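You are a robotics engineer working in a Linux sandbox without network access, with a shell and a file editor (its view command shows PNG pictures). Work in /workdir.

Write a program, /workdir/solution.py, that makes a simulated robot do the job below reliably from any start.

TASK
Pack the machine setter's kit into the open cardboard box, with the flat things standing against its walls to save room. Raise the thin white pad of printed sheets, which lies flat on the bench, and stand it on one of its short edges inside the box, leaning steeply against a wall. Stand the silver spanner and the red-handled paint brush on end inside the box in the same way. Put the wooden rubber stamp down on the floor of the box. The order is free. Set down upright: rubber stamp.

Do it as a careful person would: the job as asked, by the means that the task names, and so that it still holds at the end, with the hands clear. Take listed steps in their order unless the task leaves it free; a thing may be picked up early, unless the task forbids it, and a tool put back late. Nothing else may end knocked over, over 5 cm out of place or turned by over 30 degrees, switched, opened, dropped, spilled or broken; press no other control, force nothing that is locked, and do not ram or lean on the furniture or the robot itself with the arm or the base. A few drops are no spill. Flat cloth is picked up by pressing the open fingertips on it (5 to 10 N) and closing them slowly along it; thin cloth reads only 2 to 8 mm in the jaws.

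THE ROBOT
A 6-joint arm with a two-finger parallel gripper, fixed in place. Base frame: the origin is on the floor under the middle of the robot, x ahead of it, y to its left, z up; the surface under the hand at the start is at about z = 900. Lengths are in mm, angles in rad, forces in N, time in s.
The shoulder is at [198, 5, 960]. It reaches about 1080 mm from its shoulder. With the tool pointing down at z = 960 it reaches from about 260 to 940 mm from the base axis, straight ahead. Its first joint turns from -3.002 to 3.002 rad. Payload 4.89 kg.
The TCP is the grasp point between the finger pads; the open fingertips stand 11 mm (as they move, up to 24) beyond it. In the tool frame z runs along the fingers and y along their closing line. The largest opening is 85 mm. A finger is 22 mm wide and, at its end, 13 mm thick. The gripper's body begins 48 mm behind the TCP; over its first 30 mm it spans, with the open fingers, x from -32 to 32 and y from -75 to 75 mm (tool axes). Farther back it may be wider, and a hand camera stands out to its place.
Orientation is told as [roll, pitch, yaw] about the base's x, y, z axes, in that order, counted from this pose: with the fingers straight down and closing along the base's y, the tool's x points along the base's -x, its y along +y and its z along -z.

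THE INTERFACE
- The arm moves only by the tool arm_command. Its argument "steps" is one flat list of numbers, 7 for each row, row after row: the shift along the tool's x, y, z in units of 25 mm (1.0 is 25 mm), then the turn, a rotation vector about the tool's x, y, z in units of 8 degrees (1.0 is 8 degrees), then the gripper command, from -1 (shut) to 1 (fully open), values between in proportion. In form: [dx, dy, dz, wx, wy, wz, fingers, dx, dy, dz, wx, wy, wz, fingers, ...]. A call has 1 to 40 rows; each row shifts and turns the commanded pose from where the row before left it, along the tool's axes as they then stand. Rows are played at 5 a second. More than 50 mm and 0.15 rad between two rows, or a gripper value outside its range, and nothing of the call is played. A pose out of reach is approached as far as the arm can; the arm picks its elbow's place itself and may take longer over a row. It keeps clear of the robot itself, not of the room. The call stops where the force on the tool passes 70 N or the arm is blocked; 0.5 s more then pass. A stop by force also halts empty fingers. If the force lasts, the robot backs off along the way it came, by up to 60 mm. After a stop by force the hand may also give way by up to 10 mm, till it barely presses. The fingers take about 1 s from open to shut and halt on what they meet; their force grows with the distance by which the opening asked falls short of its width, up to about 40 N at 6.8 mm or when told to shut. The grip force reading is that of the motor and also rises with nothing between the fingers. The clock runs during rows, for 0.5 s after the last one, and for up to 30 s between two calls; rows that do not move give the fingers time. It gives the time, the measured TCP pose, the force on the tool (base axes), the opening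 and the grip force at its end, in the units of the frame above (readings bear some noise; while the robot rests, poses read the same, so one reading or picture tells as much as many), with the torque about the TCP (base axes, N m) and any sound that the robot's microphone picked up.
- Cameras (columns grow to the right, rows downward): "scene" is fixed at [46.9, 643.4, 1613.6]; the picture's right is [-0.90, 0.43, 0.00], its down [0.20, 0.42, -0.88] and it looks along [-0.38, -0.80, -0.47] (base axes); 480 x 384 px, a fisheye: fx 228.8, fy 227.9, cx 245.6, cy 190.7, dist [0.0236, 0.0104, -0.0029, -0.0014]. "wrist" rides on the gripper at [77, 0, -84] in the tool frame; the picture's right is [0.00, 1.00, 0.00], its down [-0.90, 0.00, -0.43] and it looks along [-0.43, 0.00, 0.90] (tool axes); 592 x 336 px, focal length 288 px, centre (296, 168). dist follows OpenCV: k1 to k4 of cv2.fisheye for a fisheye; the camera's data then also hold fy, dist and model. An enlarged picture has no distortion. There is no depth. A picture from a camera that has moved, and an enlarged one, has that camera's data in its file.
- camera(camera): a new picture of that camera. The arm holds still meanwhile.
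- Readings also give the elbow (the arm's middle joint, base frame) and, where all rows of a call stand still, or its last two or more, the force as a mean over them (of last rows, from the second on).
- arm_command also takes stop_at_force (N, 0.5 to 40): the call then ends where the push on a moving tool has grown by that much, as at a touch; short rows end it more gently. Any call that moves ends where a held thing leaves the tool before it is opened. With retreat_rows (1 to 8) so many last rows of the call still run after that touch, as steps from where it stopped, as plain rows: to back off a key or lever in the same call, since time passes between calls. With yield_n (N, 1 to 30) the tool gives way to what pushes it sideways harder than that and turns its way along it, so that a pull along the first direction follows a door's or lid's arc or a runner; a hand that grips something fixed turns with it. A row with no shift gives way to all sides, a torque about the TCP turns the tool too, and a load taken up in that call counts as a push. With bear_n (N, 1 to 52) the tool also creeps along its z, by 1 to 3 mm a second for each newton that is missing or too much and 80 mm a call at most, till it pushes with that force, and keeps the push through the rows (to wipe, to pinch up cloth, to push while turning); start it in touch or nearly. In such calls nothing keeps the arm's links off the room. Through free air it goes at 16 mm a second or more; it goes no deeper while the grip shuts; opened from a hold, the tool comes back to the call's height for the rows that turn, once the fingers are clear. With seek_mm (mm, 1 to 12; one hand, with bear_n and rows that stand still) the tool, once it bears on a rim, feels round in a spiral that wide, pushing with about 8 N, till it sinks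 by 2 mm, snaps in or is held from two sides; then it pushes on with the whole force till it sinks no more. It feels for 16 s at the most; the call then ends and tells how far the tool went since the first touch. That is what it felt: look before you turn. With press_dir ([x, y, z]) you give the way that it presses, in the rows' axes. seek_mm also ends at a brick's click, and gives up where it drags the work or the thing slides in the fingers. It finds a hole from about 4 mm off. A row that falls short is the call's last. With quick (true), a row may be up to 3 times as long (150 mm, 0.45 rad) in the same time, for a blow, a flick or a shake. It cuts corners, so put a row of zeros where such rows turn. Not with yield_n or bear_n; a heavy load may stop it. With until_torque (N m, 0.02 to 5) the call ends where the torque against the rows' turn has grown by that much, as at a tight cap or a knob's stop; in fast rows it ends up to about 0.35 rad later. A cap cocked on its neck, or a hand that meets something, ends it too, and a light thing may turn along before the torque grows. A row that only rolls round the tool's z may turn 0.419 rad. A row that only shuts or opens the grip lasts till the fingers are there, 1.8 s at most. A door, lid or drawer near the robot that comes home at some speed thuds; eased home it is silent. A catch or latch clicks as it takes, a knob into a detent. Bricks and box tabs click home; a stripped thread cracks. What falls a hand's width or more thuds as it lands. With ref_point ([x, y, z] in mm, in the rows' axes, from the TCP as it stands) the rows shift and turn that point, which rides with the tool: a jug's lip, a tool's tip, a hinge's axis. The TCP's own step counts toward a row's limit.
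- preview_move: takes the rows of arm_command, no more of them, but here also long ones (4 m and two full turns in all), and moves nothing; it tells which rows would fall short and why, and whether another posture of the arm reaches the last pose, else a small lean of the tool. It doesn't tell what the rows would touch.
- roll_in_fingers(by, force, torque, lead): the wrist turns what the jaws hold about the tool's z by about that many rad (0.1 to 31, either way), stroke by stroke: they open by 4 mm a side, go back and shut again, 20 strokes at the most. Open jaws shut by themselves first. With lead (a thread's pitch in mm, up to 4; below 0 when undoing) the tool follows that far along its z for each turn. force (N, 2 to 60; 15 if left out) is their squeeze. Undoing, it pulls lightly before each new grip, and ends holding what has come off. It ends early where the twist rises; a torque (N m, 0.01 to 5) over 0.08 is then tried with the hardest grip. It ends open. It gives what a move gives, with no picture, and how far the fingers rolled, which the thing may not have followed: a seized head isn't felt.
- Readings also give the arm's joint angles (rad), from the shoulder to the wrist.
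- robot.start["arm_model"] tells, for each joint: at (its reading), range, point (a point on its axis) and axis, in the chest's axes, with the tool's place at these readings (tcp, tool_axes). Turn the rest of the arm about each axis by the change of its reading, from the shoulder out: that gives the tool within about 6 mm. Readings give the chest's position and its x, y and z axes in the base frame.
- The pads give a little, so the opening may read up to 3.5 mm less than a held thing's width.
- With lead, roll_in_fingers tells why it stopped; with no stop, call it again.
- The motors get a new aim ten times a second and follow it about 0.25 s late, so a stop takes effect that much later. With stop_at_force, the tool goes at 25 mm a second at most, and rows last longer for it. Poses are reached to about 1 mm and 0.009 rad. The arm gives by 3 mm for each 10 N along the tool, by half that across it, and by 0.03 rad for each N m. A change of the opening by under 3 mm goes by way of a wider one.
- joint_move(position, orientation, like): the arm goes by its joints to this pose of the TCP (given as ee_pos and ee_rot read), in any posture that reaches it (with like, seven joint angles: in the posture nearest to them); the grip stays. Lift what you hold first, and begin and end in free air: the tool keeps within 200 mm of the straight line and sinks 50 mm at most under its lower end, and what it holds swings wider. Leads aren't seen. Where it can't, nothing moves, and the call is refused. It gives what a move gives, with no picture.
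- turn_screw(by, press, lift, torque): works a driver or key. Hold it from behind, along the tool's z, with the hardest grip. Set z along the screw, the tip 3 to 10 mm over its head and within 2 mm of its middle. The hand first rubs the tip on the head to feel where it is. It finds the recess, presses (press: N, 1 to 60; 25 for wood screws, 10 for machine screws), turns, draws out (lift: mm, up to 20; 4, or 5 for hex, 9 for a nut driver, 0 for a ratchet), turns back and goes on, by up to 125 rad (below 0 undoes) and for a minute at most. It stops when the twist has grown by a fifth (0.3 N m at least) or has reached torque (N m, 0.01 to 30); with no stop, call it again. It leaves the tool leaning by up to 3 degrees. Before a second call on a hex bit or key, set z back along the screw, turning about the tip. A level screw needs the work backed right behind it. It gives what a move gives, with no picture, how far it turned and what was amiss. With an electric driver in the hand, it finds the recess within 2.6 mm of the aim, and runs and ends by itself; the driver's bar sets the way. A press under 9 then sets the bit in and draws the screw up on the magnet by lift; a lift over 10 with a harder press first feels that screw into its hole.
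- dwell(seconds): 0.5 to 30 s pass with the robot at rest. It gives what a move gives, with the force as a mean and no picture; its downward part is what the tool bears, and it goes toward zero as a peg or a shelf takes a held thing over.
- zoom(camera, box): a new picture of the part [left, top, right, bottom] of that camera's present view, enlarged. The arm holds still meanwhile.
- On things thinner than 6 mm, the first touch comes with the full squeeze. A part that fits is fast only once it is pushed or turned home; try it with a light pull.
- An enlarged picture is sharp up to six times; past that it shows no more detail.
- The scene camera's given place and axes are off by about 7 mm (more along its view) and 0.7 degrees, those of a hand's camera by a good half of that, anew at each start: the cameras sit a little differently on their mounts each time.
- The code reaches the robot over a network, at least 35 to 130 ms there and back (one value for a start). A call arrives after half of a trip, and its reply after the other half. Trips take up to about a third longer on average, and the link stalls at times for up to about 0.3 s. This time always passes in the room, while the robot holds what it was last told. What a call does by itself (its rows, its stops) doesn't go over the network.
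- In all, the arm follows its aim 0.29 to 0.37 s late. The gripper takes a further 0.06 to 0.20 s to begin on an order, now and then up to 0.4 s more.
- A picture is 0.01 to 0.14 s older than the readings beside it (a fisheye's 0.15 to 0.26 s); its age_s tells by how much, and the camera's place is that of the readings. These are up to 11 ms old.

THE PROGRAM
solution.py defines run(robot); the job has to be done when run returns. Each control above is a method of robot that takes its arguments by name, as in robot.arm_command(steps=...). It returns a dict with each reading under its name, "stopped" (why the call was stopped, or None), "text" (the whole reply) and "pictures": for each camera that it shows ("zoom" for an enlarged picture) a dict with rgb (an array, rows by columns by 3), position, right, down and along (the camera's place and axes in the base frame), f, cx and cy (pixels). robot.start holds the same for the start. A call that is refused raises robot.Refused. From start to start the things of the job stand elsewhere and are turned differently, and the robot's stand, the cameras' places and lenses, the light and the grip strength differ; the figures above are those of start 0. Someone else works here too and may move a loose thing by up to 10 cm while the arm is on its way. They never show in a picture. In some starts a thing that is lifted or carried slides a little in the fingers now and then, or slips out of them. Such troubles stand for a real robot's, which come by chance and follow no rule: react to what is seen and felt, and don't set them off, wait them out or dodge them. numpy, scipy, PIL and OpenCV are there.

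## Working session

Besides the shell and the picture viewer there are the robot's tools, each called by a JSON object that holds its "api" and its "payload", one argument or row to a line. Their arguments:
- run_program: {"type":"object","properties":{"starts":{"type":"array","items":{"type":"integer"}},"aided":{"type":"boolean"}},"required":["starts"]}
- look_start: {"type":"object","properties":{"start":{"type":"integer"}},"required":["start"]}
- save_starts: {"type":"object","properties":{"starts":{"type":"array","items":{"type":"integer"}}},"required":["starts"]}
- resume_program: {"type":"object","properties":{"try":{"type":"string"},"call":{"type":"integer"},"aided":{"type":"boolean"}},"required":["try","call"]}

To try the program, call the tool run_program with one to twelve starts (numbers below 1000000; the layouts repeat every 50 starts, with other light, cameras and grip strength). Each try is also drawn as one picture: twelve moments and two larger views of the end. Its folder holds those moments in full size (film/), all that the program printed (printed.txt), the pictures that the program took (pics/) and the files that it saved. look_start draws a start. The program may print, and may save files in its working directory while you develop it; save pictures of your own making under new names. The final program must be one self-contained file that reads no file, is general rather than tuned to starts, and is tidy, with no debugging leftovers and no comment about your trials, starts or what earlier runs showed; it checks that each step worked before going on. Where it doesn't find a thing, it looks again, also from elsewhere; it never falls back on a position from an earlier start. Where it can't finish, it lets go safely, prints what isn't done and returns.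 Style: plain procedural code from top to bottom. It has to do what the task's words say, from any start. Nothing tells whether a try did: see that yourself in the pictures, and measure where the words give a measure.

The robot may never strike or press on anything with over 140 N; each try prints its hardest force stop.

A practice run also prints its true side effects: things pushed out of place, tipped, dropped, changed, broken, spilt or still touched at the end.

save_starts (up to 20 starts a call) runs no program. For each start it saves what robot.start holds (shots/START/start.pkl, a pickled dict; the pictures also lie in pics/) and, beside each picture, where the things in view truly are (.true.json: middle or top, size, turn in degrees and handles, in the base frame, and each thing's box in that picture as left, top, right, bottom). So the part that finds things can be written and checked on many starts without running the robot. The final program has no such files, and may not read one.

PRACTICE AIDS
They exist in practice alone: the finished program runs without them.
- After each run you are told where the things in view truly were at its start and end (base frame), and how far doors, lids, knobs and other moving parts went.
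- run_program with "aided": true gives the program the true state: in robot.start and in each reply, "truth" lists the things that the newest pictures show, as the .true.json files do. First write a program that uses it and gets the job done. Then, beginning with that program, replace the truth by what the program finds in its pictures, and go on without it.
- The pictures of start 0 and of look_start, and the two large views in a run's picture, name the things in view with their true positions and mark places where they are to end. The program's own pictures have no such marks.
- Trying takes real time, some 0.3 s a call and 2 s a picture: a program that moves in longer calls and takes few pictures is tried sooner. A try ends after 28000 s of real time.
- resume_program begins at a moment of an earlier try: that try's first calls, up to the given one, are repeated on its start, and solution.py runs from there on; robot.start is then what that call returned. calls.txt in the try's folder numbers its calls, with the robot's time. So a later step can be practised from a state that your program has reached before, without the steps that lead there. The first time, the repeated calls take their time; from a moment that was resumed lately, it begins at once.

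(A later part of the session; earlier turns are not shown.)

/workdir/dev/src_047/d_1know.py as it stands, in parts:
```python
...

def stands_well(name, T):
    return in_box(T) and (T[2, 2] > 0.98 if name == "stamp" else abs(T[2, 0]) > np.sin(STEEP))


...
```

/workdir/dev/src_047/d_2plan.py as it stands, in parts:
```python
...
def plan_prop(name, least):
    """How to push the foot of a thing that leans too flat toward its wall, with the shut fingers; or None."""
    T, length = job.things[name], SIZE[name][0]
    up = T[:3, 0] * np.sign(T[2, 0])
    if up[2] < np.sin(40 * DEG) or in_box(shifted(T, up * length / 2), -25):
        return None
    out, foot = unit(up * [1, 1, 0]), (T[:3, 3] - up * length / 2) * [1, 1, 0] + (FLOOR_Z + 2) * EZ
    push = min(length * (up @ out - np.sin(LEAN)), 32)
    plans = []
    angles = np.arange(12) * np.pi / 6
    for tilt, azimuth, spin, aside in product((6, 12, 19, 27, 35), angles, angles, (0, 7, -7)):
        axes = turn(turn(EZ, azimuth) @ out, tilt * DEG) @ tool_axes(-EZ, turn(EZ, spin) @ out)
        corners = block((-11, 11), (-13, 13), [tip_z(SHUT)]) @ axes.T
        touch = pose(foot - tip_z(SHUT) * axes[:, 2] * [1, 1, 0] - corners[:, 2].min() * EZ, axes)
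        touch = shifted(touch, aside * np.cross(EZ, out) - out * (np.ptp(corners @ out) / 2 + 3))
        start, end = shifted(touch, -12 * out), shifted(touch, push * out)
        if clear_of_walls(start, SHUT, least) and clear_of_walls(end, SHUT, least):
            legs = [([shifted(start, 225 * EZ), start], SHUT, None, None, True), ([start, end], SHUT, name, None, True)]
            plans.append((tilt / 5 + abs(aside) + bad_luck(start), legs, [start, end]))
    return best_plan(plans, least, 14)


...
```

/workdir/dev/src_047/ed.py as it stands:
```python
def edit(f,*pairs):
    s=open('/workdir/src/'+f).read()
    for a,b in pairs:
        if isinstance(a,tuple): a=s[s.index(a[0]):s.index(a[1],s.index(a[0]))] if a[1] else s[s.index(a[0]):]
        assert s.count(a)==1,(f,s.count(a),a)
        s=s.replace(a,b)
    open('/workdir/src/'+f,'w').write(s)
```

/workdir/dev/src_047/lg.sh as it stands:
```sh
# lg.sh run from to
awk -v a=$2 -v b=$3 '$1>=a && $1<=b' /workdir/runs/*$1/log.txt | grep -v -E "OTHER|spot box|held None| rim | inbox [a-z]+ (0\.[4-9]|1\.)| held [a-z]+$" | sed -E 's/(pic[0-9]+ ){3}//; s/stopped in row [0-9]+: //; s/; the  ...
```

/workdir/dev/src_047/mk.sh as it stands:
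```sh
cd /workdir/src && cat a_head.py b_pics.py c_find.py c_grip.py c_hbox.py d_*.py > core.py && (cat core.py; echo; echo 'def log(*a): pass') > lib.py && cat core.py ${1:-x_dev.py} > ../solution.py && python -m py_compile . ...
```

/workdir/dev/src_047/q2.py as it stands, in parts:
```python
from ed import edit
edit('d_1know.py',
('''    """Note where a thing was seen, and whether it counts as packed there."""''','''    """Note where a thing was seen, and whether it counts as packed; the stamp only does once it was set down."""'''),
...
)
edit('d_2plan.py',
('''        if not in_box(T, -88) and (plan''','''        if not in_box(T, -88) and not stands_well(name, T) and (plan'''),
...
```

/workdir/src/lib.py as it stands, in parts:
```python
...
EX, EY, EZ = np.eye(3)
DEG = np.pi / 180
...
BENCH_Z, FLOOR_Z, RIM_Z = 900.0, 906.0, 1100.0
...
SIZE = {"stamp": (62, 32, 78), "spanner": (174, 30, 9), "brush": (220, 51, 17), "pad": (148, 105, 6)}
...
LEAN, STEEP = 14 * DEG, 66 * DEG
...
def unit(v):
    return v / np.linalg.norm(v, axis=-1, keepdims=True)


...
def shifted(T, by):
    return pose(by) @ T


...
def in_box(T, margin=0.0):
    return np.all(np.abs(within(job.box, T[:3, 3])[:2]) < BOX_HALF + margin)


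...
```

```bash
cd /workdir/src; cat c_grip.py c_hbox.py; cat dv.py t30.py t49.py x_dev.py x_res2.py x_drop2.py
```

```text
def box_in_place(views):
    """Whether the box's rim shows where it is thought to be, on each side that the views see from within."""
    rim = shifted(job.box, (RIM_Z - BENCH_Z) * EZ)
    rings = np.array([outline("box", grown, 240) for grown in range(-9, 10, 3)])
    points, normals = placed(rim, rings * [1, 1, 0]), rings[0, :, 2]
    steps, counts = 0, 0
    for view in views:
        spots = pixels(view, points)
        x, y = (rings[0, :, :2] - within(rim, view.pose[:3, 3])[:2]).T
        from_within = x * np.cos(normals) + y * np.sin(normals) > 15
        seen = from_within & (sample(np.float32(beside_held(view)), spots).min(0) > 0.99)
        wood = sample(warmth(blur(log_colour(view), 0.7)), spots)
        steps, counts = steps + (wood[:-2] - wood[2:]) * seen, counts + seen
    sides = [side for side in np.round(normals / (np.pi / 2)) % 4 == np.arange(4)[:, None] if counts[side].sum() > 8]
    contrasts = [steps[:, side].sum(1).max() / counts[side].sum() for side in sides]
    log("rim", np.array(contrasts) * 100)
    return min(contrasts, default=0) > SURE["rim"]


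def close_looks(name, rest=np.eye(3)):
    """What a thing, tipped by `rest`, looks like from near: rows of x, y, direction, trait, weight and z."""
    def circle(x, radius, span=3.0, middle=np.pi):
        angles = middle + np.linspace(-span, span, 20)
        return np.column_stack([x + radius * np.cos(angles), radius * np.sin(angles), angles])

    rim = outline(name.split()[0], -0.5 * (name == "brush"), 120)
    if name.startswith("spanner"):
        notch = placed(flat_pose(74, 0, 105 * DEG, 15 * DEG), block(range(-1, 12, 2), (-6.5, 6.5), [0]))
        cues = [("edge", 0.25, rim[np.abs(rim[:, 0] + 3) < 58], 0.5), ("edge", 0.1, notch, 1),
                ("edge", 0.35, circle(74, 14.3, 2.5, 195 * DEG), 1.5),
                ("edge", 0.05, circle(74.5, 6.2, 1.0, 195 * DEG), 2),
                ("edge", 0.15, circle(-76.5, 10.5), 3), ("edge", 0.2, circle(-76.5, 7.3), 2)]
        if name == "spanner back":
            return probe_rows(cues) * [1, -1, -1, 1, 1.15, 1]
        for weight, xs in ((0.15, range(41, 49)), (0.15, range(-27, 13, 2)), (-0.25, [*range(16, 37, 2), 52, 54, 56]),
                           (-0.05, range(-45, -31, 2))):
            cues += [(trait, weight, block(xs, (-1.5, 1.5), [0]), 1.5) for trait in ("edge", "busy")]
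    elif name == "brush":
        handle = (rim[:, 0] > -100) & (rim[:, 0] < 12)
        across = np.arange(-18, 19, 4)
        cues = [("edge", 0.35, rim[rim[:, 0] > -100], 1.5), ("edge", 0.15, circle(-96.5, 13, 1.3), 10),
                ("edge", 0.1, block([14], across, [0]), 8.5), ("edge", 0.1, block([52.5], across, [0]), 7),
                ("edge", 0.15, circle(-100.5, 3.4), 9),
                ("red", 0.25, outline(name, -2.5, 120)[handle], 1.5),
                ("red", -0.25, outline(name, 1.5, 120)[handle], 1.5),
                ("red", 0.1, block([11.5], across, [0]), 8.5), ("red", -0.1, block([16.5], across, [0]), 8.5)]
    elif name.startswith("pad"):
        cues = [("edge", 1.0, rim, 3)]
    else:
        corners, knob = block((-31, 31), (-16, 16), (-36, -22)) @ rest.T, KNOB_Z * rest[:, 2]
        top = corners[np.argsort(corners[:, 2])[4:]]
        rim[:, :2] = rim[:, :2] * np.ptp(top[:, :2], axis=0) / SIZE[name][:2] + top[:, :2].mean(0)
        cues = [("edge", 0.6, rim[np.linalg.norm(rim[:, :2] - knob[:2], axis=1) > 21], top[:, 2].mean()),
                ("edge", 0.4, circle(0, KNOB_RADIUS) + knob * [1, 1, 0], knob[2])]
        if rest[2, 2] < 0.5:
            way = np.arctan2(knob[1], knob[0])
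            neck = [(x, side * np.interp(x, [-6, 16], [8, 15]), way + side * (1.57 + 0.3 * (x > -6)))
                    for x, side in product(range(-18, 17, 4), (-1, 1))]
            cues[1:] = [("edge", 0.15, circle(0, KNOB_RADIUS, 1.6, way) + knob * [1, 1, 0], knob[2]),
                        ("edge", 0.25, neck @ turn(EZ, way).T, 0)]
        if rest[2, 2] < -0.1:
            rubber = block((-22, -8, 6), (-8, 8), [-39]) @ rest.T
            cues += [("red", 0.03, [point * [1, 1, 0]], point[2]) for point in rubber]
    return probe_rows(cues)


def close_maps(view, mask, boxed=False):
    """Maps of the first five TRAITS in a view, and two of edge direction.

    In the box, fine edges count more than shading, and warm and pale are measured against the cardboard.
    """
    colour = blur(log_colour(view), 0.6)
    grey = colour.mean(2, keepdims=True)
    traits = traits_of(colour - grey + 3.5 * (grey - blur(grey, 2.0)[..., None]) if boxed else colour, 0)
    if boxed:
        tint = colour[..., 0] - colour[..., 2]
        tint -= np.median(tint[mask > 0])
        traits[2] = ramp(tint, 0.04, 0.13) * ramp(colour[..., 0] - colour[..., 1], 0.48, 0.38)
        traits[3] = ramp(-tint, 0.04, 0.14)
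    return np.dstack(traits[[0, 1, 2, 3, 4, -2, -1]]) * mask[..., None]


def close_likeness(looks, view, maps, poses):
    """How well a thing that has these looks fits the maps of a view, for each of these poses."""
    points = looks[:, [0, 1, 5]]
    ahead = points + np.column_stack([-np.sin(looks[:, 2]), np.cos(looks[:, 2]), 0 * looks[:, 2]])
    spots = pixels(view, placed(poses, points))
    u, v = np.moveaxis(unit(pixels(view, placed(poses, ahead)) - spots), -1, 0)
    values = sample(maps, spots)
    values[..., 5] = values[..., 5] * (v * v - u * u) - values[..., 6] * 2 * u * v + 0.25 * (1 - values[..., 0])
    return values[:, np.arange(len(looks)), np.minimum(looks[:, 3], 5).astype(int)] @ looks[:, 4]


def faces(name):
    """The looks that a thing can have: the pad and the spanner look different from behind."""
    return (name, name + " back") if name in ("pad", "spanner") else (name,)


def fit_close(name, view, poses_for, grids, costs):
    """The likeliest (likeness, numbers) for a thing, among the poses that poses_for makes of rows of numbers.

    grids holds the values to try for each number, and costs how much less likely a unit of it is.
    """
    looks, maps = [close_looks(face) for face in faces(name)], close_maps(view, view.free)

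    def likeness(numbers):
        poses = poses_for(numbers)
        return np.max([close_likeness(face, view, maps, poses) for face in looks], 0) - np.abs(numbers) @ costs

    steps = np.array([grid[1] - grid[0] for grid in grids])
    trials = np.array(list(product(*grids)))
    scores = np.concatenate([likeness(part) for part in np.array_split(trials, len(trials) // 1000 + 1)])
    fits = [climb(lambda x: likeness(x[None] * steps)[0], trial / steps, 0.7) * steps
            for trial in trials[np.argsort(-scores)[:6]]]
    return likeliest((likeness(fit[None])[0], fit) for fit in fits)


def closer_look(view, guesses):
    """Close fits (likeness, pose) of the spanner near these guesses, either way round."""
    grids = [np.arange(-14, 15, 2), np.arange(-3, 4, 1.5), np.arange(-2, 3)]
    distinct = [T for k, T in enumerate(guesses) if all(between(T, other) > 15 for other in guesses[:k])]
    for T, flip in product(distinct, (0, np.pi)):
        def poses(numbers):
            return T @ flat_pose(0, 0, 0, flip) @ pose(numbers * [1, 1, 0], turn(EZ, numbers[:, 2] * DEG))
        likeness, numbers = fit_close("spanner", view, poses, grids, np.zeros(3))
        yield likeness - 0.06, poses(numbers[None])[0]


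def grip_seen(view, doubt):
    """How the spanner or the brush now sits in the fingers, in which it can pivot and slide: (likeness, grip)."""
    pivot = pose(within(job.grip, [0, 0, tip_z(job.width) - 4]) * EX)
    centred = pose(job.grip[:3, 3] * [1, 0, 1], tool_axes(job.grip[:3, 2] * [1, 0, 1], job.grip[:3, 1] * EY))

    def grips(numbers):
        pitch, yaw, along, aside = numbers.T
        swing = pose(np.zeros(3), turn(EY, pitch * DEG) @ turn(EZ, yaw * DEG))
        return centred @ pivot @ swing @ pose(np.outer(along, EX) + np.outer(aside, EY)) @ np.linalg.inv(pivot)

    grids = [np.arange(-10, 37, 2), np.arange(-3, 4, 1.5), np.arange(-15, 31, 3), np.arange(-1, 2)]
    costs = doubt * np.array([0.002, 0.003, 0.001, 0.01])
    likeness, numbers = fit_close(job.held, view, lambda numbers: view.tool @ grips(numbers), grids, costs)
    job.dbg = numbers
    return likeness, grips(numbers[None])[0]


def seen_in_box(name, view):
    """How a packed thing stands, near where it was left: (likeness, pose)."""
    rest = job.things[name]
    foot = rest[:3, 3] - SIZE[name][0] / 2 * rest[2, 0] * rest[:3, 0]

    def poses(numbers):
        x, y, yaw, lean = numbers.T
        swing = turn(EZ, yaw * DEG) @ turn(rest[:3, 1], lean * DEG)
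        return pose(foot + np.outer(x, EX) + np.outer(y, EY), swing) @ shifted(rest, -foot)

    grids = [np.arange(-15, 16, 2.5), np.arange(-15, 16, 2.5), np.arange(-6, 7, 6), np.arange(-6, 7, 2)]
    likeness, numbers = fit_close(name, view, poses, grids, [0.002, 0.002, 0.003, 0.003])
    job.dbg = numbers
    return likeness, poses(numbers[None])[0]


def in_box(T, margin=0.0):
    return np.all(np.abs(within(job.box, T[:3, 3])[:2]) < BOX_HALF + margin)


def boxed_things():
    return {name for name, T in job.things.items() if in_box(T)}


def resting_in_box(balls, numbers):
    """Poses in which a body rests within the box's walls, for rows of x, y, yaw, pitch, roll and lift."""
    x, y, yaw, pitch, roll, lift = numbers.T
    axes = turn(EZ, yaw) @ turn(EY, pitch) @ turn(EX, roll)
    points = balls[:, :3] @ np.swapaxes(axes, 1, 2)
    low, high = (points - balls[:, 3:]).min(1), (points + balls[:, 3:]).max(1)
    slack = BOX_HALF + np.maximum(high[:, 2:] - low[:, 2:] - 190, 0) / 2 + 3
    place = np.clip(np.column_stack([x, y]), -slack - low[:, :2], slack - high[:, :2])
    return job.box @ pose(np.column_stack([place, FLOOR_Z - BENCH_Z - low[:, 2] + np.maximum(lift, 0)]), axes)


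def into_box(view, but):
    """Mask of the pixels that show the inside of the box, without its creases and all known things but one."""
    corners = block(*np.outer(BOX_HALF + 1, (-1, 1)), (FLOOR_Z - BENCH_Z, RIM_Z - BENCH_Z))
    mask = np.zeros_like(view.free)
    blot(mask, view, placed(job.box, corners), 1)
    spots = np.int32(pixels(view, placed(job.box, corners)))
    for a, b in zip(*np.nonzero((corners[:, None] != corners).sum(2) == 1)):
        cv2.line(mask, spots[a], spots[b], 0, 9)
    for name in boxed_things() - job.lost - {but}:
        balls = moved_balls(job.things[name], thing_balls(name))
        radii = (balls[:, 3] + 7) * view.lens[0, 0] / within(view.pose, balls[:, :3])[:, 2]
        for spot, radius in zip(pixels(view, balls[:, :3]), radii):
            cv2.circle(mask, np.int32(spot), int(radius), 0, -1)
    return mask * view.free


def unpropped(balls, poses):
    """A cost for standing steeply without leaning on a wall, unless a thing stands plumb."""
    points = placed(np.linalg.inv(job.box) @ poses, balls[:, :3])
    upper = points[..., 2] > points[..., 2].mean(1, keepdims=True)
    free = np.where(upper, (BOX_HALF - np.abs(points[..., :2])).min(-1) - balls[:, 3], 50).min(1)
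    slack = np.minimum(free - 3, 300 * np.abs(poses[:, 2, 2]) + 5)
    return 0.005 * np.clip(slack, 0, 25) * ramp(poses[:, 2, 3] - FLOOR_Z, 52, 65)


def box_looks(face, rest):
    """A thing's close looks, and how its colour differs from the cardboard."""
    name = face.split()[0]
    if name == "stamp":
        wood = thing_balls(name)[[*range(11), 10, 10, 10], :3] @ rest.T
        cues = [("warm", 0.4 / len(wood), [point * [1, 1, 0]], point[2]) for point in wood]
    elif name == "brush":
        cues = [("red", 0.15, block(range(-95, 6, 10), [0], [0]), 0)]
    else:
        xs, ys = (range(-66, 67, 6), [0]) if name == "spanner" else (range(-60, 61, 20), range(-40, 41, 20))
        body = block(xs, ys, [0])
        cues = [("pale", 0.4, body, 2), ("pale", -0.3, outline(name, 8), 2)]
    return np.vstack([close_looks(face, rest), probe_rows(cues)])


def match_in_box(face, views, rest):
    """The likeliest (likeness, pose) of a thing anywhere in the box: many guesses, bred on ever sharper maps."""
    name = face.split()[0]
    maps = [close_maps(view, into_box(view, name), True) for view in views]
    looks, balls = box_looks(face, rest), thing_balls(name)
    at_ends = np.abs(balls[:, 0]) > 0.7 * balls[-1, 0]
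    balls = moved_balls(pose([0, 0, 0], rest), balls) if name == "stamp" else balls[at_ends]

    def likeness(probes, hazy, poses):
        total = -unpropped(balls, poses)
        for view, layers in zip(views, hazy):
            ray = np.einsum("ni,nij->nj", view.pose[:3, 3] - poses[:, :3, 3], poses[:, :3, :3])
            broadside = np.interp(np.abs(unit(ray[:, 1:])[:, 1]), [0, 0.6], [0.3, 1])
            total = total + close_likeness(probes, view, layers, poses) * broadside / len(views)
        return total

    free = np.array([1, 1, 1] + [name != "stamp"] * 3)
    steps = np.array([1, 1, 0.015, 0.015, 0.04, 0.6])
    count = 10000 if name == "stamp" else 100000
    guesses = job.dice.uniform(-1, 1, (count, 6)) * [*BOX_HALF, np.pi, np.pi / 2, np.pi / 2, 0] * free
    guesses[:, 3:5] *= job.dice.uniform(size=(len(guesses), 2)) < [0.7, 0.4]
    rounds = ((5, 8, 1500), (4, 6, 800), (3, 4, 400), (2, 1, 200), (1.5, 1, 100), (1, 1, 40), (0.6, 1, 10))
    for haze, every, kept in rounds:
        hazy = [blur(layers, haze) for layers in maps]
        probes = looks[::every] if every == 1 else looks[(looks[:, 4] > 0) | (looks[:, 3] < 4)][::every]
        scores = np.concatenate([likeness(probes, hazy, resting_in_box(balls, part))
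                                 for part in np.array_split(guesses, len(guesses) // 1000 + 1)])
        best = guesses[np.argsort(-scores)]
        best = best[np.sort(np.unique(np.round(best / (2 * haze * steps)), axis=0, return_index=True)[1])[:kept]]
        brood = [best + job.dice.normal(0, haze * steps, best.shape) * free for _ in range(6000 // kept)]
        guesses = np.vstack([best] + brood)
    return scores.max(), resting_in_box(balls, best[:1])[0] @ pose([0, 0, 0], rest)


def likeliest_in_box(name, views):
    rests = [rest[:3, :3] for rest in STAMP_RESTS] if name == "stamp" else [np.eye(3)]
    kinds = product(faces(name) if name == "spanner" else [name], rests)
    return likeliest(match_in_box(face, views, rest) for face, rest in kinds)
import sys,pickle,time
sys.path.insert(0,'/workdir/src')
import numpy as np, cv2
NAMES={"pad of moulding recipe sheets":"pad","open cardboard box":"box","carton":"floor","spanner":"spanner","paint brush":"brush","rubber stamp":"stamp"}
def load(n,job):
    d=pickle.load(open(f'/workdir/data/cal{n}.pkl','rb'))
    job.__dict__.update(camera_fix=d['fix'],calibrated=True,things={},bench=d['bench'],bench_ends=d['ends'],width=0,held=None)
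    import lib; lib.balance_white(d['views'])
    tr={}
    for v in d['views']:
        for t in v.truth or []:
            if t['name'] in NAMES: tr[NAMES[t['name']]]=t
    return d['views'],d['pts'],tr
def why(Q,gap,name=None,grip=None,touching=False):
    import lib as L
    if Q is None: return 'unreachable'
    poses,corners=L.arm_frames(Q); links,lr=L.link_balls(corners)
    hand,tips=L.hand_balls(gap),L.finger_balls(gap)
    if grip is not None: tips=np.vstack([tips,L.moved_balls(grip,L.thing_balls(name))])
    balls=np.vstack([tips,hand]); points=np.concatenate([L.placed(poses,balls[:,:3]),links],1)
    radii=np.concatenate([balls[:,3],lr]); out=[]
    for k,f in (('bench',L.from_bench(points)),('box',L.from_box(points)),('mast',L.from_mast(points)),('other',L.from_others(points,name))):
        f=f-radii
        if touching and k in('bench','box'): f[:,:len(tips)]=np.inf
        i,j=np.unravel_index(f.argmin(),f.shape)
        out.append((f[i,j],f"{k} {f[i,j]:.0f} row {i}/{len(Q)} {balls[j].round() if j<len(balls) else 'link%d'%(j-len(balls))} at {L.within(L.job.bench,points[i,j]).round()}"))
    return min(out)[1]+f' total {L.room_at(Q,gap,name,grip,touching).min():.0f}'
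def state(r,n):
    import lib as L, glob
    f=sorted(glob.glob(f'/workdir/runs/*{r}/state{n}.pkl'))[-1]; L.job.__dict__.update(pickle.load(open(f,'rb'))); L.job.packed=set(L.job.packed); L.job.__dict__.setdefault('failed',[]); L.job.fits={}; L.job.__dict__.setdefault('pad_place',None)
def setup(n):
    import lib as L; job=L.job
    views,pts,tr=load(n,job)
    t=tr.get('floor') or tr['box']; c=t.get('centre',t.get('top')); job.box=L.flat_pose(c[0],c[1],900,np.radians(t['yaw']))
    job.things={k:L.flat_pose(*tr[k]['centre'],np.radians(tr[k]['yaw'])) for k in L.SIZE}; job.packed=set(); job.failed=[]; job.pad_place=None; job.lost=set(); job.fits={}
    points=pts[(pts[:,2]>910)&L.on_bench(pts,-12)]; job.points=points[L.cKDTree(points).query(points,14)[0][:,-1]<9]
    job.points=job.points[(L.from_box(job.points)>25)&(np.abs(L.within(job.box,job.points)[:,:2])>L.BOX_HALF).any(1)]
    L.map_clutter()
    return views,tr
def dump(r):
    import glob
    f=sorted(glob.glob(f'/workdir/runs/{r}/dump.pkl')+glob.glob(f'/workdir/runs/*_start{r}/dump.pkl'))[-1]
    d=pickle.load(open(f,'rb'))
    for v in d['views']:
        if v.rgb.ndim<3: v.rgb=cv2.imdecode(v.rgb,1); v.free=cv2.imdecode(v.free,0)
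    return d
from dv import *
from lib import *
r,n,name=sys.argv[1:4]
state(r,n); job.failed=job.failed
T=job.things[name]; print('thing',within(job.box,T[:3,3]).round(),(job.box[:3,:3].T@T[:3,:3]).round(2).T.tolist(),job.packed)
t0=time.time(); m=next_move(name); print(m and m[0],time.time()-t0)
if m and m[0] in('shift','take'):
    tool=T@m[1]; gap=open_for(name,m[1],in_box(T)); print(within(job.box,tool[:3,3]).round(),(job.box[:3,:3].T@tool[:3,:3]).round(2).T.tolist(),gap)
    print(why(joints_for(line([tool,shifted(tool,225*EZ)])),gap,name,None,True),'fingers',(from_box(placed(tool,finger_balls(gap)[:,:3]))-7).min())
if m and m[0]=='draw':
    tool=m[1][0]; print(within(job.box,tool[:3,3]).round(),(job.box[:3,:3].T@tool[:3,:3]).round(2).T.tolist())
    print(why(joints_for(line([tool,shifted(tool,225*EZ)])),0,name,None,True))
if m is None:
    t0=time.time(); u=plan_unpack(name); print('unpack',u and u[0],time.time()-t0)
from dv import *
from lib import *
state(sys.argv[1],sys.argv[2]); name=sys.argv[3]; T=job.things[name]
print('thing in box frame',within(job.box,placed(T,[[-87,0,0],[0,0,0],[87,0,0]])).round(),'bench',within(job.bench,T[:3,3]).round(),'box in bench',within(job.bench,job.box[:3,3]).round())
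for least in (10,4,-3):
    print(least,len(free_presses(name,SHUT,least)),len(free_presses(name,PRESS_GAP,least)))
res=[]
for cost,p in presses(name,SHUT):
    st=[T@p,shifted(T@p,HOVER*EZ)]; res.append((room_along(st,SHUT,name,None,True),cost,p))
res.sort(key=lambda r:-r[0])
for r,c,p in res[:6]: print(round(r),c,p[:3,3].round(),p[:3,2].round(2),why(joints_for(line([T@p,shifted(T@p,HOVER*EZ)])),SHUT,name,None,True))
print('bench room',bench_room(name,T[None]))
goals = np.array([shifted(T, far * heading(k * np.pi / 8)) for far in (30, 60, 100, 150) for k in range(16)])
print(bench_room(name,goals).round().reshape(4,16)); print(np.array([slides_freely(name,[T,g]) for g in goals]).reshape(4,16)*1)


# ---- development wrapper
import pickle, time, traceback
NAMES={"pad of moulding recipe sheets":"pad","open cardboard box":"box","carton":"floor","spanner":"spanner","paint brush":"brush","rubber stamp":"stamp"}
DEV=SimpleNamespace(views=[],truth={},lines=[],others={},n=0,t0=0,ev=[],rest={})
def tp(t): return np.array(t.get('centre',t.get('top')),float)
def take_truth(truth,where):
    tr={}
    for t in truth or []:
        k=NAMES.get(t['name'])
        if k:
            old=DEV.truth.get(k); DEV.truth[k]=t; tr[k]=t
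            if old is not None and k!=job.held and k!='floor' and np.linalg.norm(tp(t)-tp(old))>2.5: log('MOVED',k,tp(old),old.get('yaw'),'->',tp(t),t.get('yaw'),'tilt',t.get('tilt'),where)
        else:
            L=DEV.others.setdefault(t['name'],[]); p=tp(t) if ('centre' in t or 'top' in t) else None
            if p is not None and all(np.linalg.norm(p-q)>4 for q in L):
                if job.reply['t']>60 and L: log('OTHER',t['name'],p,'tilt',t.get('tilt'),'nearest',min(np.linalg.norm(p-q) for q in L),where)
                L.append(p)
    return tr
def snap():
    r=job.robot.camera(camera="wrist"); v=view_of(r["pictures"]["wrist"]); v.truth=r.get('truth'); v.width=job.width
    v.n=len(DEV.views); DEV.views.append(v); v.held=job.held; v.grip=getattr(job,'grip',None); v.box=getattr(job,'box',None); v.things=dict(job.things); v.packed=list(job.packed)
    v.tr=take_truth(v.truth,f'pic{v.n}')
    return v
def fmt(a):
    if isinstance(a,SimpleNamespace):
        s=f'pic{a.n}'
        t=a.tr.get(a.held)
        if t:
            T=a.tool@a.grip; tl=np.degrees(np.arccos(T[2,2]))
            s+=f" inhand {within(a.tool,tp(t)).round(1)} model {a.grip[:3,3].round(1)} tilt {t.get('tilt')} model {tl:.0f}"
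        return s
    if isinstance(a,np.ndarray): return str(a.round(1)) if a.shape!=(4,4) else f'[{a[0,3]:.1f} {a[1,3]:.1f} {a[2,3]:.1f} y{np.degrees(yaw_of(a)):.1f}]'
    if isinstance(a,(float,np.floating)): return f'{a:.2f}'
    return str(a)
def log(*a):
    s=' '.join(fmt(x) for x in a)
    if a[0] in('spot','inbox','deep') and a[3] is not None:
        t=DEV.truth.get('floor' if a[1]=='box' else a[1]); m=180 if a[1] in('box','stamp') else 360
        if t: s+=f" err {within(flat_pose(*tp(t),t['yaw']*DEG),a[3][:3,3])[:2].round(1)} {(np.degrees(yaw_of(a[3]))-t['yaw']+m/2)%m-m/2:.1f} tilt {t.get('tilt')}"
        if t and a[0]!='spot': s+=f" my {np.degrees(np.arccos(a[3][2,2])):.0f} dz {a[3][2,3]-tp(t)[2]:.0f}"
        s+=f' pic{len(DEV.views)-1}'
    if a[0]=='held': DEV.t0=job.reply['t']
    if a[0] in('move','over','setback'): s+=f' call{DEV.n}'; pickle.dump(state(),open(f'state{DEV.n}.pkl','wb'))
    DEV.lines.append(f"{job.reply['t']:6.1f} {s}")
class Spy:
    def __init__(s,r): s.r=r; s.start=r.start; s.Refused=r.Refused
    def __getattr__(s,k):
        def f(**kw):
            DEV.n+=1; r=getattr(s.r,k)(**kw)
            if k=='arm_command':
                st=r.get('stopped'); snd=[v for kk,v in r.items() if 'sound' in kk and v]
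                if 'out of reach' in r['text']: st=r['text'][:200]
                if (st and not('stop_at_force' in kw and 'as was asked' in st)) or snd:
                    DEV.lines.append(f"{r['t']:6.1f} call{DEV.n} STOP {str(st)[:110]} {snd} rows {len(kw['steps'])//7} p {r['ee_pos']} w {r['grip_width']} held {job.held} since {r['t']-DEV.t0:.1f}")
                t=[t for t in r.get('truth') or [] if job.held and NAMES.get(t['name'])==job.held]
                if t:
                    p=within(pose(r['ee_pos'],Rotation.from_euler("xyz",r["ee_rot"]).as_matrix()@TOOL_DOWN),tp(t[0]))
                    old=DEV.rest.get(DEV.t0,job.grip[:3,3] if 0 else p); DEV.rest[DEV.t0]=p
                    if np.linalg.norm(p-old)>2.5: DEV.lines.append(f"{r['t']:6.1f} call{DEV.n} SLIP {job.held} {old.round(1)} -> {p.round(1)} w {r['grip_width']} tilt {t[0]['tilt']} since {r['t']-DEV.t0:.1f} z {r['ee_pos'][2]}")
            return r
        return f
def state(): return {k:v for k,v in job.__dict__.items() if k not in('robot','reply','dbg')}
def packed_view(v):
    d=dict(v.__dict__); d['rgb']=cv2.imencode('.jpg',v.rgb,[cv2.IMWRITE_JPEG_QUALITY,97,cv2.IMWRITE_JPEG_SAMPLING_FACTOR,cv2.IMWRITE_JPEG_SAMPLING_FACTOR_444])[1]; d['free']=cv2.imencode('.png',v.free)[1]
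    return SimpleNamespace(**d)
_run=run
def run(robot):
    t0=time.process_time(); robot=Spy(robot)
    try: _run(robot)
    except Exception: log('CRASH',traceback.format_exc())
    log('cpu',time.process_time()-t0)
    end={k:(t.get('tilt'),t.get('foot_top_z')) for k,t in DEV.truth.items() if k in SIZE}
    log('TRUE',end)
    open('log.txt','w').write('\n'.join(DEV.lines)+'\n')
    pickle.dump(dict(views=[packed_view(v) for v in DEV.views],job=state()),open('dump.pkl','wb'))
    for l in DEV.lines:
        if 'CRASH' in l or 'setback' in l: print(l[-200:])
    print(len(job.packed),'packed')

def _run(robot):
    job.__dict__.update(pickle.load(open('/workdir/runs/%s/state%d.pkl'%RES,'rb')),robot=robot); note(robot.start)
    job.__dict__.setdefault('box_shifted',False); job.lost=set(job.lost)
    exec(PRE,globals())
    print(pack_all())

# ---- injected drops (development only): somewhere on the last part of the way to the box, or while lowering
_line_up=line_up
DROPS=None
def inject(name):
    rng=DEV.rng
    plan=plan_place(name,job.grip,10) or plan_place(name,job.grip,3)
    if plan is None: return False
    f=rng.uniform(*FRAC.get(name,(0.6,1.15)))
    if f<1:
        poses=path_poses(route_to(plan.way[0]),plan.way[0]); k=max(int(f*len(poses)),3)
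    else:
        travel(plan.way[0]); poses=line(plan.way,8)[1:]; k=max(int((f-1)/0.25*len(poses)),3)
    log('DROP',name,f,f'call{DEV.n}')
    if k>2: play(poses[:k-2])
    play(poses[k-2:k+1],[job.width+35]*len(poses[k-2:k+1])); play([job.aim]*7,[job.gap]*2+[0]*5)
    if job.width>2: play([job.aim]*4,[85]*4); play([job.aim]*6,[0]*6)
    pickle.dump(state(),open(f'state{DEV.n}.pkl','wb')); log('dropped',f'call{DEV.n}')
    check_hold()
def line_up(name):
    global DROPS
    if DROPS is None:
        rng=DEV.rng=np.random.default_rng(int(abs(job.bench[0,3])*1000)); DROPS=[str(n) for n in rng.choice(PICK,NPICK,replace=False)]
    if name in DROPS:
        DROPS.remove(name); inject(name)
    return _line_up(name)
FRAC={'pad':(0.75,1.15)}
PICK,NPICK=['stamp','brush','spanner','pad'],4
```

```bash
cd /workdir/src; cp -r /workdir/src /workdir/dev/src_049; PYTHONPATH=. python - <<'E'
from ed import edit
edit('d_1know.py',('''def stands_well(name, T):
    return in_box(T) and (T[2, 2] > 0.98 if name == "stamp" else abs(T[2, 0]) > np.sin(STEEP))
''','''def up_end(name, T, share=1.0):
    """The frame of a thing, moved along it toward its higher end by this share of the way."""
    return shifted(T, share * SIZE[name][0] / 2 * np.sign(T[2, 0]) * T[:3, 0])


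def stands_well(name, T):
    """Whether a thing is in the box, the stamp upright and the others leaning steeply on a wall."""
    if name == "stamp":
        return in_box(T) and T[2, 2] > 0.98
    return in_box(T) and abs(T[2, 0]) > np.sin(STEEP) and not in_box(up_end(name, T), -27)
'''))
edit('d_2plan.py',('''    if up[2] < np.sin(40 * DEG) or in_box(shifted(T, up * length / 2), -25):
        return None
    out, foot = unit(up * [1, 1, 0]), (T[:3, 3] - up * length / 2) * [1, 1, 0] + (FLOOR_Z + 2) * EZ
''','''    if up[2] < np.sin(40 * DEG) or in_box(up_end(name, T), -27):
        return None
    out, foot = unit(up * [1, 1, 0]), up_end(name, T, -1)[:3, 3] * [1, 1, 0] + (FLOOR_Z + 2) * EZ
'''))
E
sh mk.sh; sh lg.sh 049_start352 0 2000 170 | tail -32; ls /workdir/runs/049_start352/*.pkl; python t49.py 049_start346 270 spanner
```

```text
 328 over pic34 inhand [ 0.7 0.2 74.7] model [ 0. 0. 73.5] tilt 98 model 98 call109
 336 call110 STOP the held thing left the tool [] rows 40 p [465.6, -82.2, 1109.5] w 0.0 held pad since 30.6
 336 call110 SLIP pad [ 0.7 0.2 74.7] -> [ 1.5 -1.2 129.5] w 0.0 tilt 90 since 30.6 z 1109.5
 336 setback pad the pad slipped out of the fingers call110
 340 MOVED pad [ 451. -87. 1203.] -166.00 -> [462. -84. 980.] 17.00 tilt 90 pic35
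 349 deep pad 0.46 [442.9 -90.0 976.4 y105.0] pic39 err [-20. -0.2] 88.0 tilt 90 my 58 dz -4 pic39
 361 spot pad 0.24 [257.8 -231.1 903.0 y-85.9] err [-238.3 -81. ] -102.9 tilt 90 pic40
 365 spot pad 0.20 [720.2 -288.4 903.0 y-89.4] err [ 187.1 -271. ] -106.4 tilt 90 pic41
 370 spot pad 0.28 [278.2 185.9 903.0 y-89.9] err [-96.9 311.9] -106.9 tilt 90 pic42
 374 spot pad 0.27 [851.7 132.2 903.0 y0.9] err [435.9 92.8] -16.1 tilt 90 pic43
 421 spot pad 0.32 [660.6 -586.8 903.0 y0.4] err [ 42.9 -538.9] -16.6 tilt 90 pic59
 431 spot pad 0.39 [658.9 -586.7 903.0 y0.1] err [ 41.3 -538.3] -16.9 tilt 90 pic60
 431 setback pad the pad was not found call164
 448 deep pad 0.67 [454.8 -85.3 980.1 y-145.4] pic65 err [-7.3 0.8] -162.4 tilt 90 my 90 dz 0 pic65
 448 move spanner shift call175
 466 spot spanner 0.98 [423.9 726.0 904.5 y61.4] err [-0.1 0. ] -0.6 tilt 1 pic66
 473 touch 0.19
 477 shut 13.50 12.60
 496 move spanner take call190
 503 MOVED spanner [424. 726. 904.] 62.00 -> [478. 687. 904.] 61.00 tilt 1 pic67
 503 spot spanner 0.99 [476.7 687.0 904.5 y61.1] err [-0.7 1.1] 0.1 tilt 1 pic67
 510 touch -0.01
 514 shut 12.50 12.60
 518 grip 0.95 [ 0.5 -0.1 1.1 0.7] 2.63 pic68 inhand [27. -0.2 53.2] model [27.1 -0.1 51.4] tilt 1 model 1
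 531 over pic69 inhand [26.7 0.6 52. ] model [27.1 -0.1 51.4] tilt 77 model 76 call202
 531 grip 0.85 [ 0.7 0.1 -0.1 -0.9] 2.59 pic69 inhand [26.7 0.6 52. ] model [27.1 -0.1 51.4] tilt 77 model 76
 537 grip 0.89 [ 1. 0.1 -0.2 -0.2] 2.65 pic70 inhand [26. -0.3 52.5] model [27.1 -0.1 51.4] tilt 77 model 76
 547 floor True 0.42
 547 grip 0.78 [-0.3 -0.2 -2.8 -0.3] 4.07 pic71 inhand [27.1 -0.3 52.5] model [27.4 -0.1 51.7] tilt 77 model 76
 559 END {'pad', 'stamp', 'spanner', 'brush'}
 559 cpu 147.77
 559 TRUE {'pad': (90, [906.0, 1054.0]), 'spanner': (76, [905.0, 1077.0]), 'brush': (76, [905.0, 1123.0]), 'stamp': (0, [906.0, 984.0])}
/workdir/runs/049_start352/dump.pkl
/workdir/runs/049_start352/state109.pkl
/workdir/runs/049_start352/state110.pkl
/workdir/runs/049_start352/state164.pkl
/workdir/runs/049_start352/state175.pkl
/workdir/runs/049_start352/state190.pkl
/workdir/runs/049_start352/state202.pkl
/workdir/runs/049_start352/state34.pkl
/workdir/runs/049_start352/state43.pkl
/workdir/runs/049_start352/state50.pkl
/workdir/runs/049_start352/state63.pkl
/workdir/runs/049_start352/state65.pkl
/workdir/runs/049_start352/state75.pkl
/workdir/runs/049_start352/state86.pkl
/workdir/runs/049_start352/state99.pkl
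thing in box frame [[-195.  137.    4.]
 [-170.   54.    4.]
 [-145.  -29.    4.]] bench [327.  45.   4.] box in bench [ 284. -129.    0.]
10 0 0
4 0 0
-3 3 0
-2 25.375 [55. -8. 26.] [ 0.    0.67 -0.74] box -2 row 0/6 link24 at [122.  49. 182.] total -2
-2 10.5 [-0. -8. 26.] [ 0.    0.67 -0.74] box -2 row 0/6 link24 at [178.  66. 184.] total -2
-2 18.5 [-0. -8. 26.] [ 0.    0.67 -0.74] box -2 row 0/6 link24 at [178.  66. 184.] total -2
-3 17.375 [55. -8. 26.] [ 0.    0.67 -0.74] box -3 row 0/6 [ 82.   0. -97.  22.] at [271.  37. 158.] total -3
-7 14.25 [24. -6. 26.] [ 0.47  0.47 -0.74] box -7 row 1/6 [  0. -63. -44.  13.] at [371.  42.  77.] total -7
-7 22.25 [24. -6. 26.] [ 0.47  0.47 -0.74] box -7 row 1/6 [  0.  63. -44.  13.] at [371.  42.  77.] total -7
bench room [-16.13416477]
[[ -4.  -4.  -3.  -3.   0.  -9. -18. -17. -18. -18. -17. -18. -17. -18.
  -14. -13.]
 [ -3.  -3.  -4.  -0.  17.   4. -18. -18. -18. -18. -18. -17. -13. -17.
  -16.  -4.]
 [-24.  -4.  10.  18.  34.  22. -15. -18.  -6.   0. -18. -17. -13. -18.
  -26. -19.]
 [-59. -11.  27.  51.  -3.  20.   5. -18. -16.   3. -15. -18. -32. -64.
  -76. -64.]]
[[1 1 1 1 1 1 0 0 0 0 0 0 0 0 1 0]
 [1 1 1 1 1 1 0 0 0 0 0 0 0 0 0 0]
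 [0 1 1 1 1 1 0 0 0 0 0 0 0 0 0 0]
 [0 0 1 1 1 1 0 0 0 0 0 0 0 0 0 0]]
```

```bash
cd /workdir/src; cat t39.py t48.py; cat st.py; ls /workdir/runs | tail -30; du -sh /workdir/runs; df -h /workdir | tail -1
```

```text
# synthetic layouts: stand and clutter of one start, kit of others
from dv import *
from lib import *
import lib as L
rows=pickle.load(open('../data/rows.pkl','rb')); ks=sorted(rows)
def frame(j): return j['bench']@pose([0,j['bench_ends'][1],0])
def make(seed):
    rng=np.random.default_rng(seed)
    while True:
        a=rows[rng.choice(ks)]; job.__dict__.update(pickle.loads(pickle.dumps(a))); job.packed=set(); job.failed=[]; job.pad_place=None; job.lost=set(); job.fits={}; job.held=None; job.box_shifted=False
        same=[k for k in ks if abs(yaw_of(rows[k]['bench'])-yaw_of(a['bench']))<0.2]
        big=job.points[cKDTree(job.points).query(job.points,30)[0][:,-1]<12]; job.points=big; job.things={}; map_clutter()
        def pick(name):
            b=rows[rng.choice(same)]; T=frame(a)@np.linalg.inv(frame(b))@(b['box'] if name=='box' else b['things'][name])
            return flat_pose(*(T[:2,3]+rng.uniform(-25,25,2)),T[2,3],yaw_of(T)+rng.uniform(-.1,.1) if name=='box' else rng.uniform(-3.14,3.14))
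        for _ in range(20):
            job.box=pick('box')
            if from_box(job.points).min()>12 and not (np.abs(within(job.box,job.points)[:,:2])<BOX_HALF).all(1).any(): break
        else: continue
        for name in ORDER:
            for _ in range(30):
                T=pick(name)
                if bench_room(name,T[None])[0]>22 and on_bench(placed(T,thing_balls(name)[:,:3]),8).all(): job.things[name]=T; break
            else: break
        else: break
    job.dice=np.random.default_rng(1); job.gap=job.width=OPEN
def b(w): return (*within(job.bench,w[:3,3])[:2].round().tolist(),round(np.degrees(wrap(yaw_of(w)-yaw_of(job.bench)))))
def at(T): job.aim=job.tool=T; job.joints=joints_for(T[None])[0]
def to(T):
    ok=route_to(T) is not None
    if not ok and joints_for(shifted(job.aim,60*EZ)[None]) is not None: at(shifted(job.aim,60*EZ)); ok=route_to(T) is not None
    at(T); return '' if ok else 'NOROUTE '
def flow():
    home=job.aim; out=''
    for name in ORDER:
        o=f'{name[:2]}: '
        for _ in range(5):
            at(home); job.held=None; m=next_move(name); T=job.things[name]
            if m is None:
                if name!='pad' and not job.box_shifted and (w:=plan_box_shift(name)) is not None:
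                    by=w[2][:3,3]-w[1][:3,3]; job.things.update({k:shifted(job.things[k],by) for k in boxed_things()}); job.box=shifted(job.box,by); job.box_shifted=True; o+='box '; continue
                o+=f'NONE{b(T)} room={box_has_room(name)} '; break
            k,p=m; o+=k+' '
            if k=='slide': job.gap=job.width=p.gap; o+=to(approach(T,p.press)[0]); job.things[name]=p.way[-1]
            elif k=='shift': job.gap=job.width=open_for(name,p); o+=to(approach(T,p)[0]); job.things[name]=plan_set_down(name,np.linalg.inv(p)).rest
            else:
                job.gap=job.width=PINCH_GAP if k=='pinch' else open_for(name,p)
                o+=to(p.way[0] if k=='pinch' else approach(T,p)[0])
                if k=='pinch': at(p.lift[-1])
                grip=p.grip if k=='pinch' else np.linalg.inv(p); job.held,job.grip=name,grip; job.gap=0; job.width=6 if k=='pinch' else grip_width(name,p)
                q=plan_place(name,grip,10) or plan_place(name,grip,3)
                if q is None: o+='NOPLACE '
                else: o+=to(q.way[0]); job.things[name]=q.rest; job.packed.add(name)
                break
        else: o+='NOEND '
        out+=o
    return out
if __name__=='__main__':
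    for seed in range(int(sys.argv[1]),int(sys.argv[2])):
        t0=time.time(); make(seed); print(seed,round(np.degrees(yaw_of(job.bench))),flow(),round(time.time()-t0),flush=True)
from dv import *
from lib import *
import glob,re,collections
rows=[];holds=collections.Counter()
for f in sorted(glob.glob('/workdir/runs/0[34]*/log.txt')):
    run=f.split('/')[3]
    src=open(f.replace('log.txt','solution.py')).read()
    if 'NPICK' in src or 'RES=' in src or '%RES' in src: continue
    L=open(f).read().splitlines()
    sts=sorted(glob.glob(f.replace('log.txt','state*.pkl')),key=lambda s:int(re.search(r'state(\d+)',s)[1]))
    if not sts: continue
    for i,l in enumerate(L):
        if ' held ' in l and len(l.split())==3: holds[l.split()[2]]+=1
        m=re.search(r'call(\d+) STOP .*left the tool.* p \[(.*?)\] w \S+ held (stamp|brush|pad|spanner) since (\S+)',l)
        if not m: continue
        s=[s for s in sts if int(re.search(r'state(\d+)',s)[1])>=int(m[1])]
        if not s: continue
        j=pickle.load(open(s[0],'rb')); p=np.array(m[2].split(','),float)
        land=None
        for x in L[i:i+25]:
            k=re.search(r'MOVED %s \[(.*?)\] \S+ -> \[(.*?)\] \S+ tilt (\S+)'%m[3],x)
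            if k: land=np.array(k[2].split(),float); tilt=k[3]; break
        rows.append((m[3],run,within(j['bench'],p),np.degrees(np.arccos(-j['tool'][2,2])),None if land is None else within(j['bench'],land),tilt if land is not None else '',float(m[4]),land is not None and np.all(np.abs(within(j['box'],land)[:2])<BOX_HALF),j['bench_ends'],j['bench'][:3,:3].T@j['tool'][:3,2]))
print(holds,collections.Counter(r[0] for r in rows))
pickle.dump(rows,open('/tmp/drops.pkl','wb'))
for r in rows:
    if r[0]=='stamp': print(r[1],r[2].round(),'tilt',round(r[3]),r[9][:2].round(1),'off',None if r[4] is None else (r[4]-r[2]*[1,1,0]).round(),r[5],r[6],'BOX' if r[7] else '')
import sys,glob,re
for a in sys.argv[1:]:
  for f in sorted(glob.glob(f'/workdir/runs/{a}*/log.txt'),key=lambda f:(f[14:17],int(re.search(r'start(\d+)',f)[1]))):
    L=open(f).read().splitlines(); out=[]
    for l in L:
        l=l.strip(); w=l.split()
        if len(w)<2: continue
        if 'STOP' in l and 'held None' in l and 'left the tool' in l: continue
        if 'STOP' in l or 'SLIP' in l or 'setback' in l or 'CRASH' in l: out.append(re.sub(r'stopped in row \d+: |; the commanded pose is now the measured one \[\]','',l)[:170])
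        elif w[1]=='floor' and (w[2]!='True' or abs(float(w[3]))>7): out.append(l)
        elif w[1]=='touch' and abs(float(w[2]))>2: out.append(l)
        elif w[1]=='shut' and abs(float(w[2])-float(w[3]))>4: out.append(l)
        elif w[1]=='rim' and min([float(x) for x in re.findall(r'-?[\d.]+',l.split('rim')[1])] or [0])<50: out.append(l)
        elif w[1]=='inbox' and float(w[3])<0.4: out.append(l)
        elif w[1]=='grip' and (float(re.search(r'\] ([\d.]+)',l)[1])>9 or float(w[2])<0.35): out.append(l)
        elif w[1]=='spot' and (m:=re.search(r'err \[\s*(\S+)\s+(\S+?)\s*\] (\S+)',l)) and (max(abs(float(m[1])),abs(float(m[2])))>8 or (abs(float(m[3]))>8 and w[2] not in('stamp','pad'))) and float(w[3])>0.4 or w[1]=='spot' and float(w[3])<0.55: out.append(l)
    moves=' '.join(l.split()[2][:2]+':'+l.split()[3][:2] for l in L if ' move ' in l)
    print(f.split('/')[3],L[-1].split()[0],moves,re.sub(r"[{}'(),\[\]]|\.0",'',L[-1].split('TRUE')[1]))
    for o in out: print('    ',o)
047_start226
047_start248
047_start267
047_start269
047_start276
048_start331
048_start332
048_start333
048_start334
048_start335
048_start336
048_start337
048_start338
048_start339
048_start340
048_start341
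048_start342
049_start343
049_start344
049_start345
049_start346
049_start347
049_start348
049_start349
049_start350
049_start351
049_start352
049_start353
049_start354
050_start350
9.9G	/workdir/runs
/dev/vda        252G   13G   70G  15% /
```

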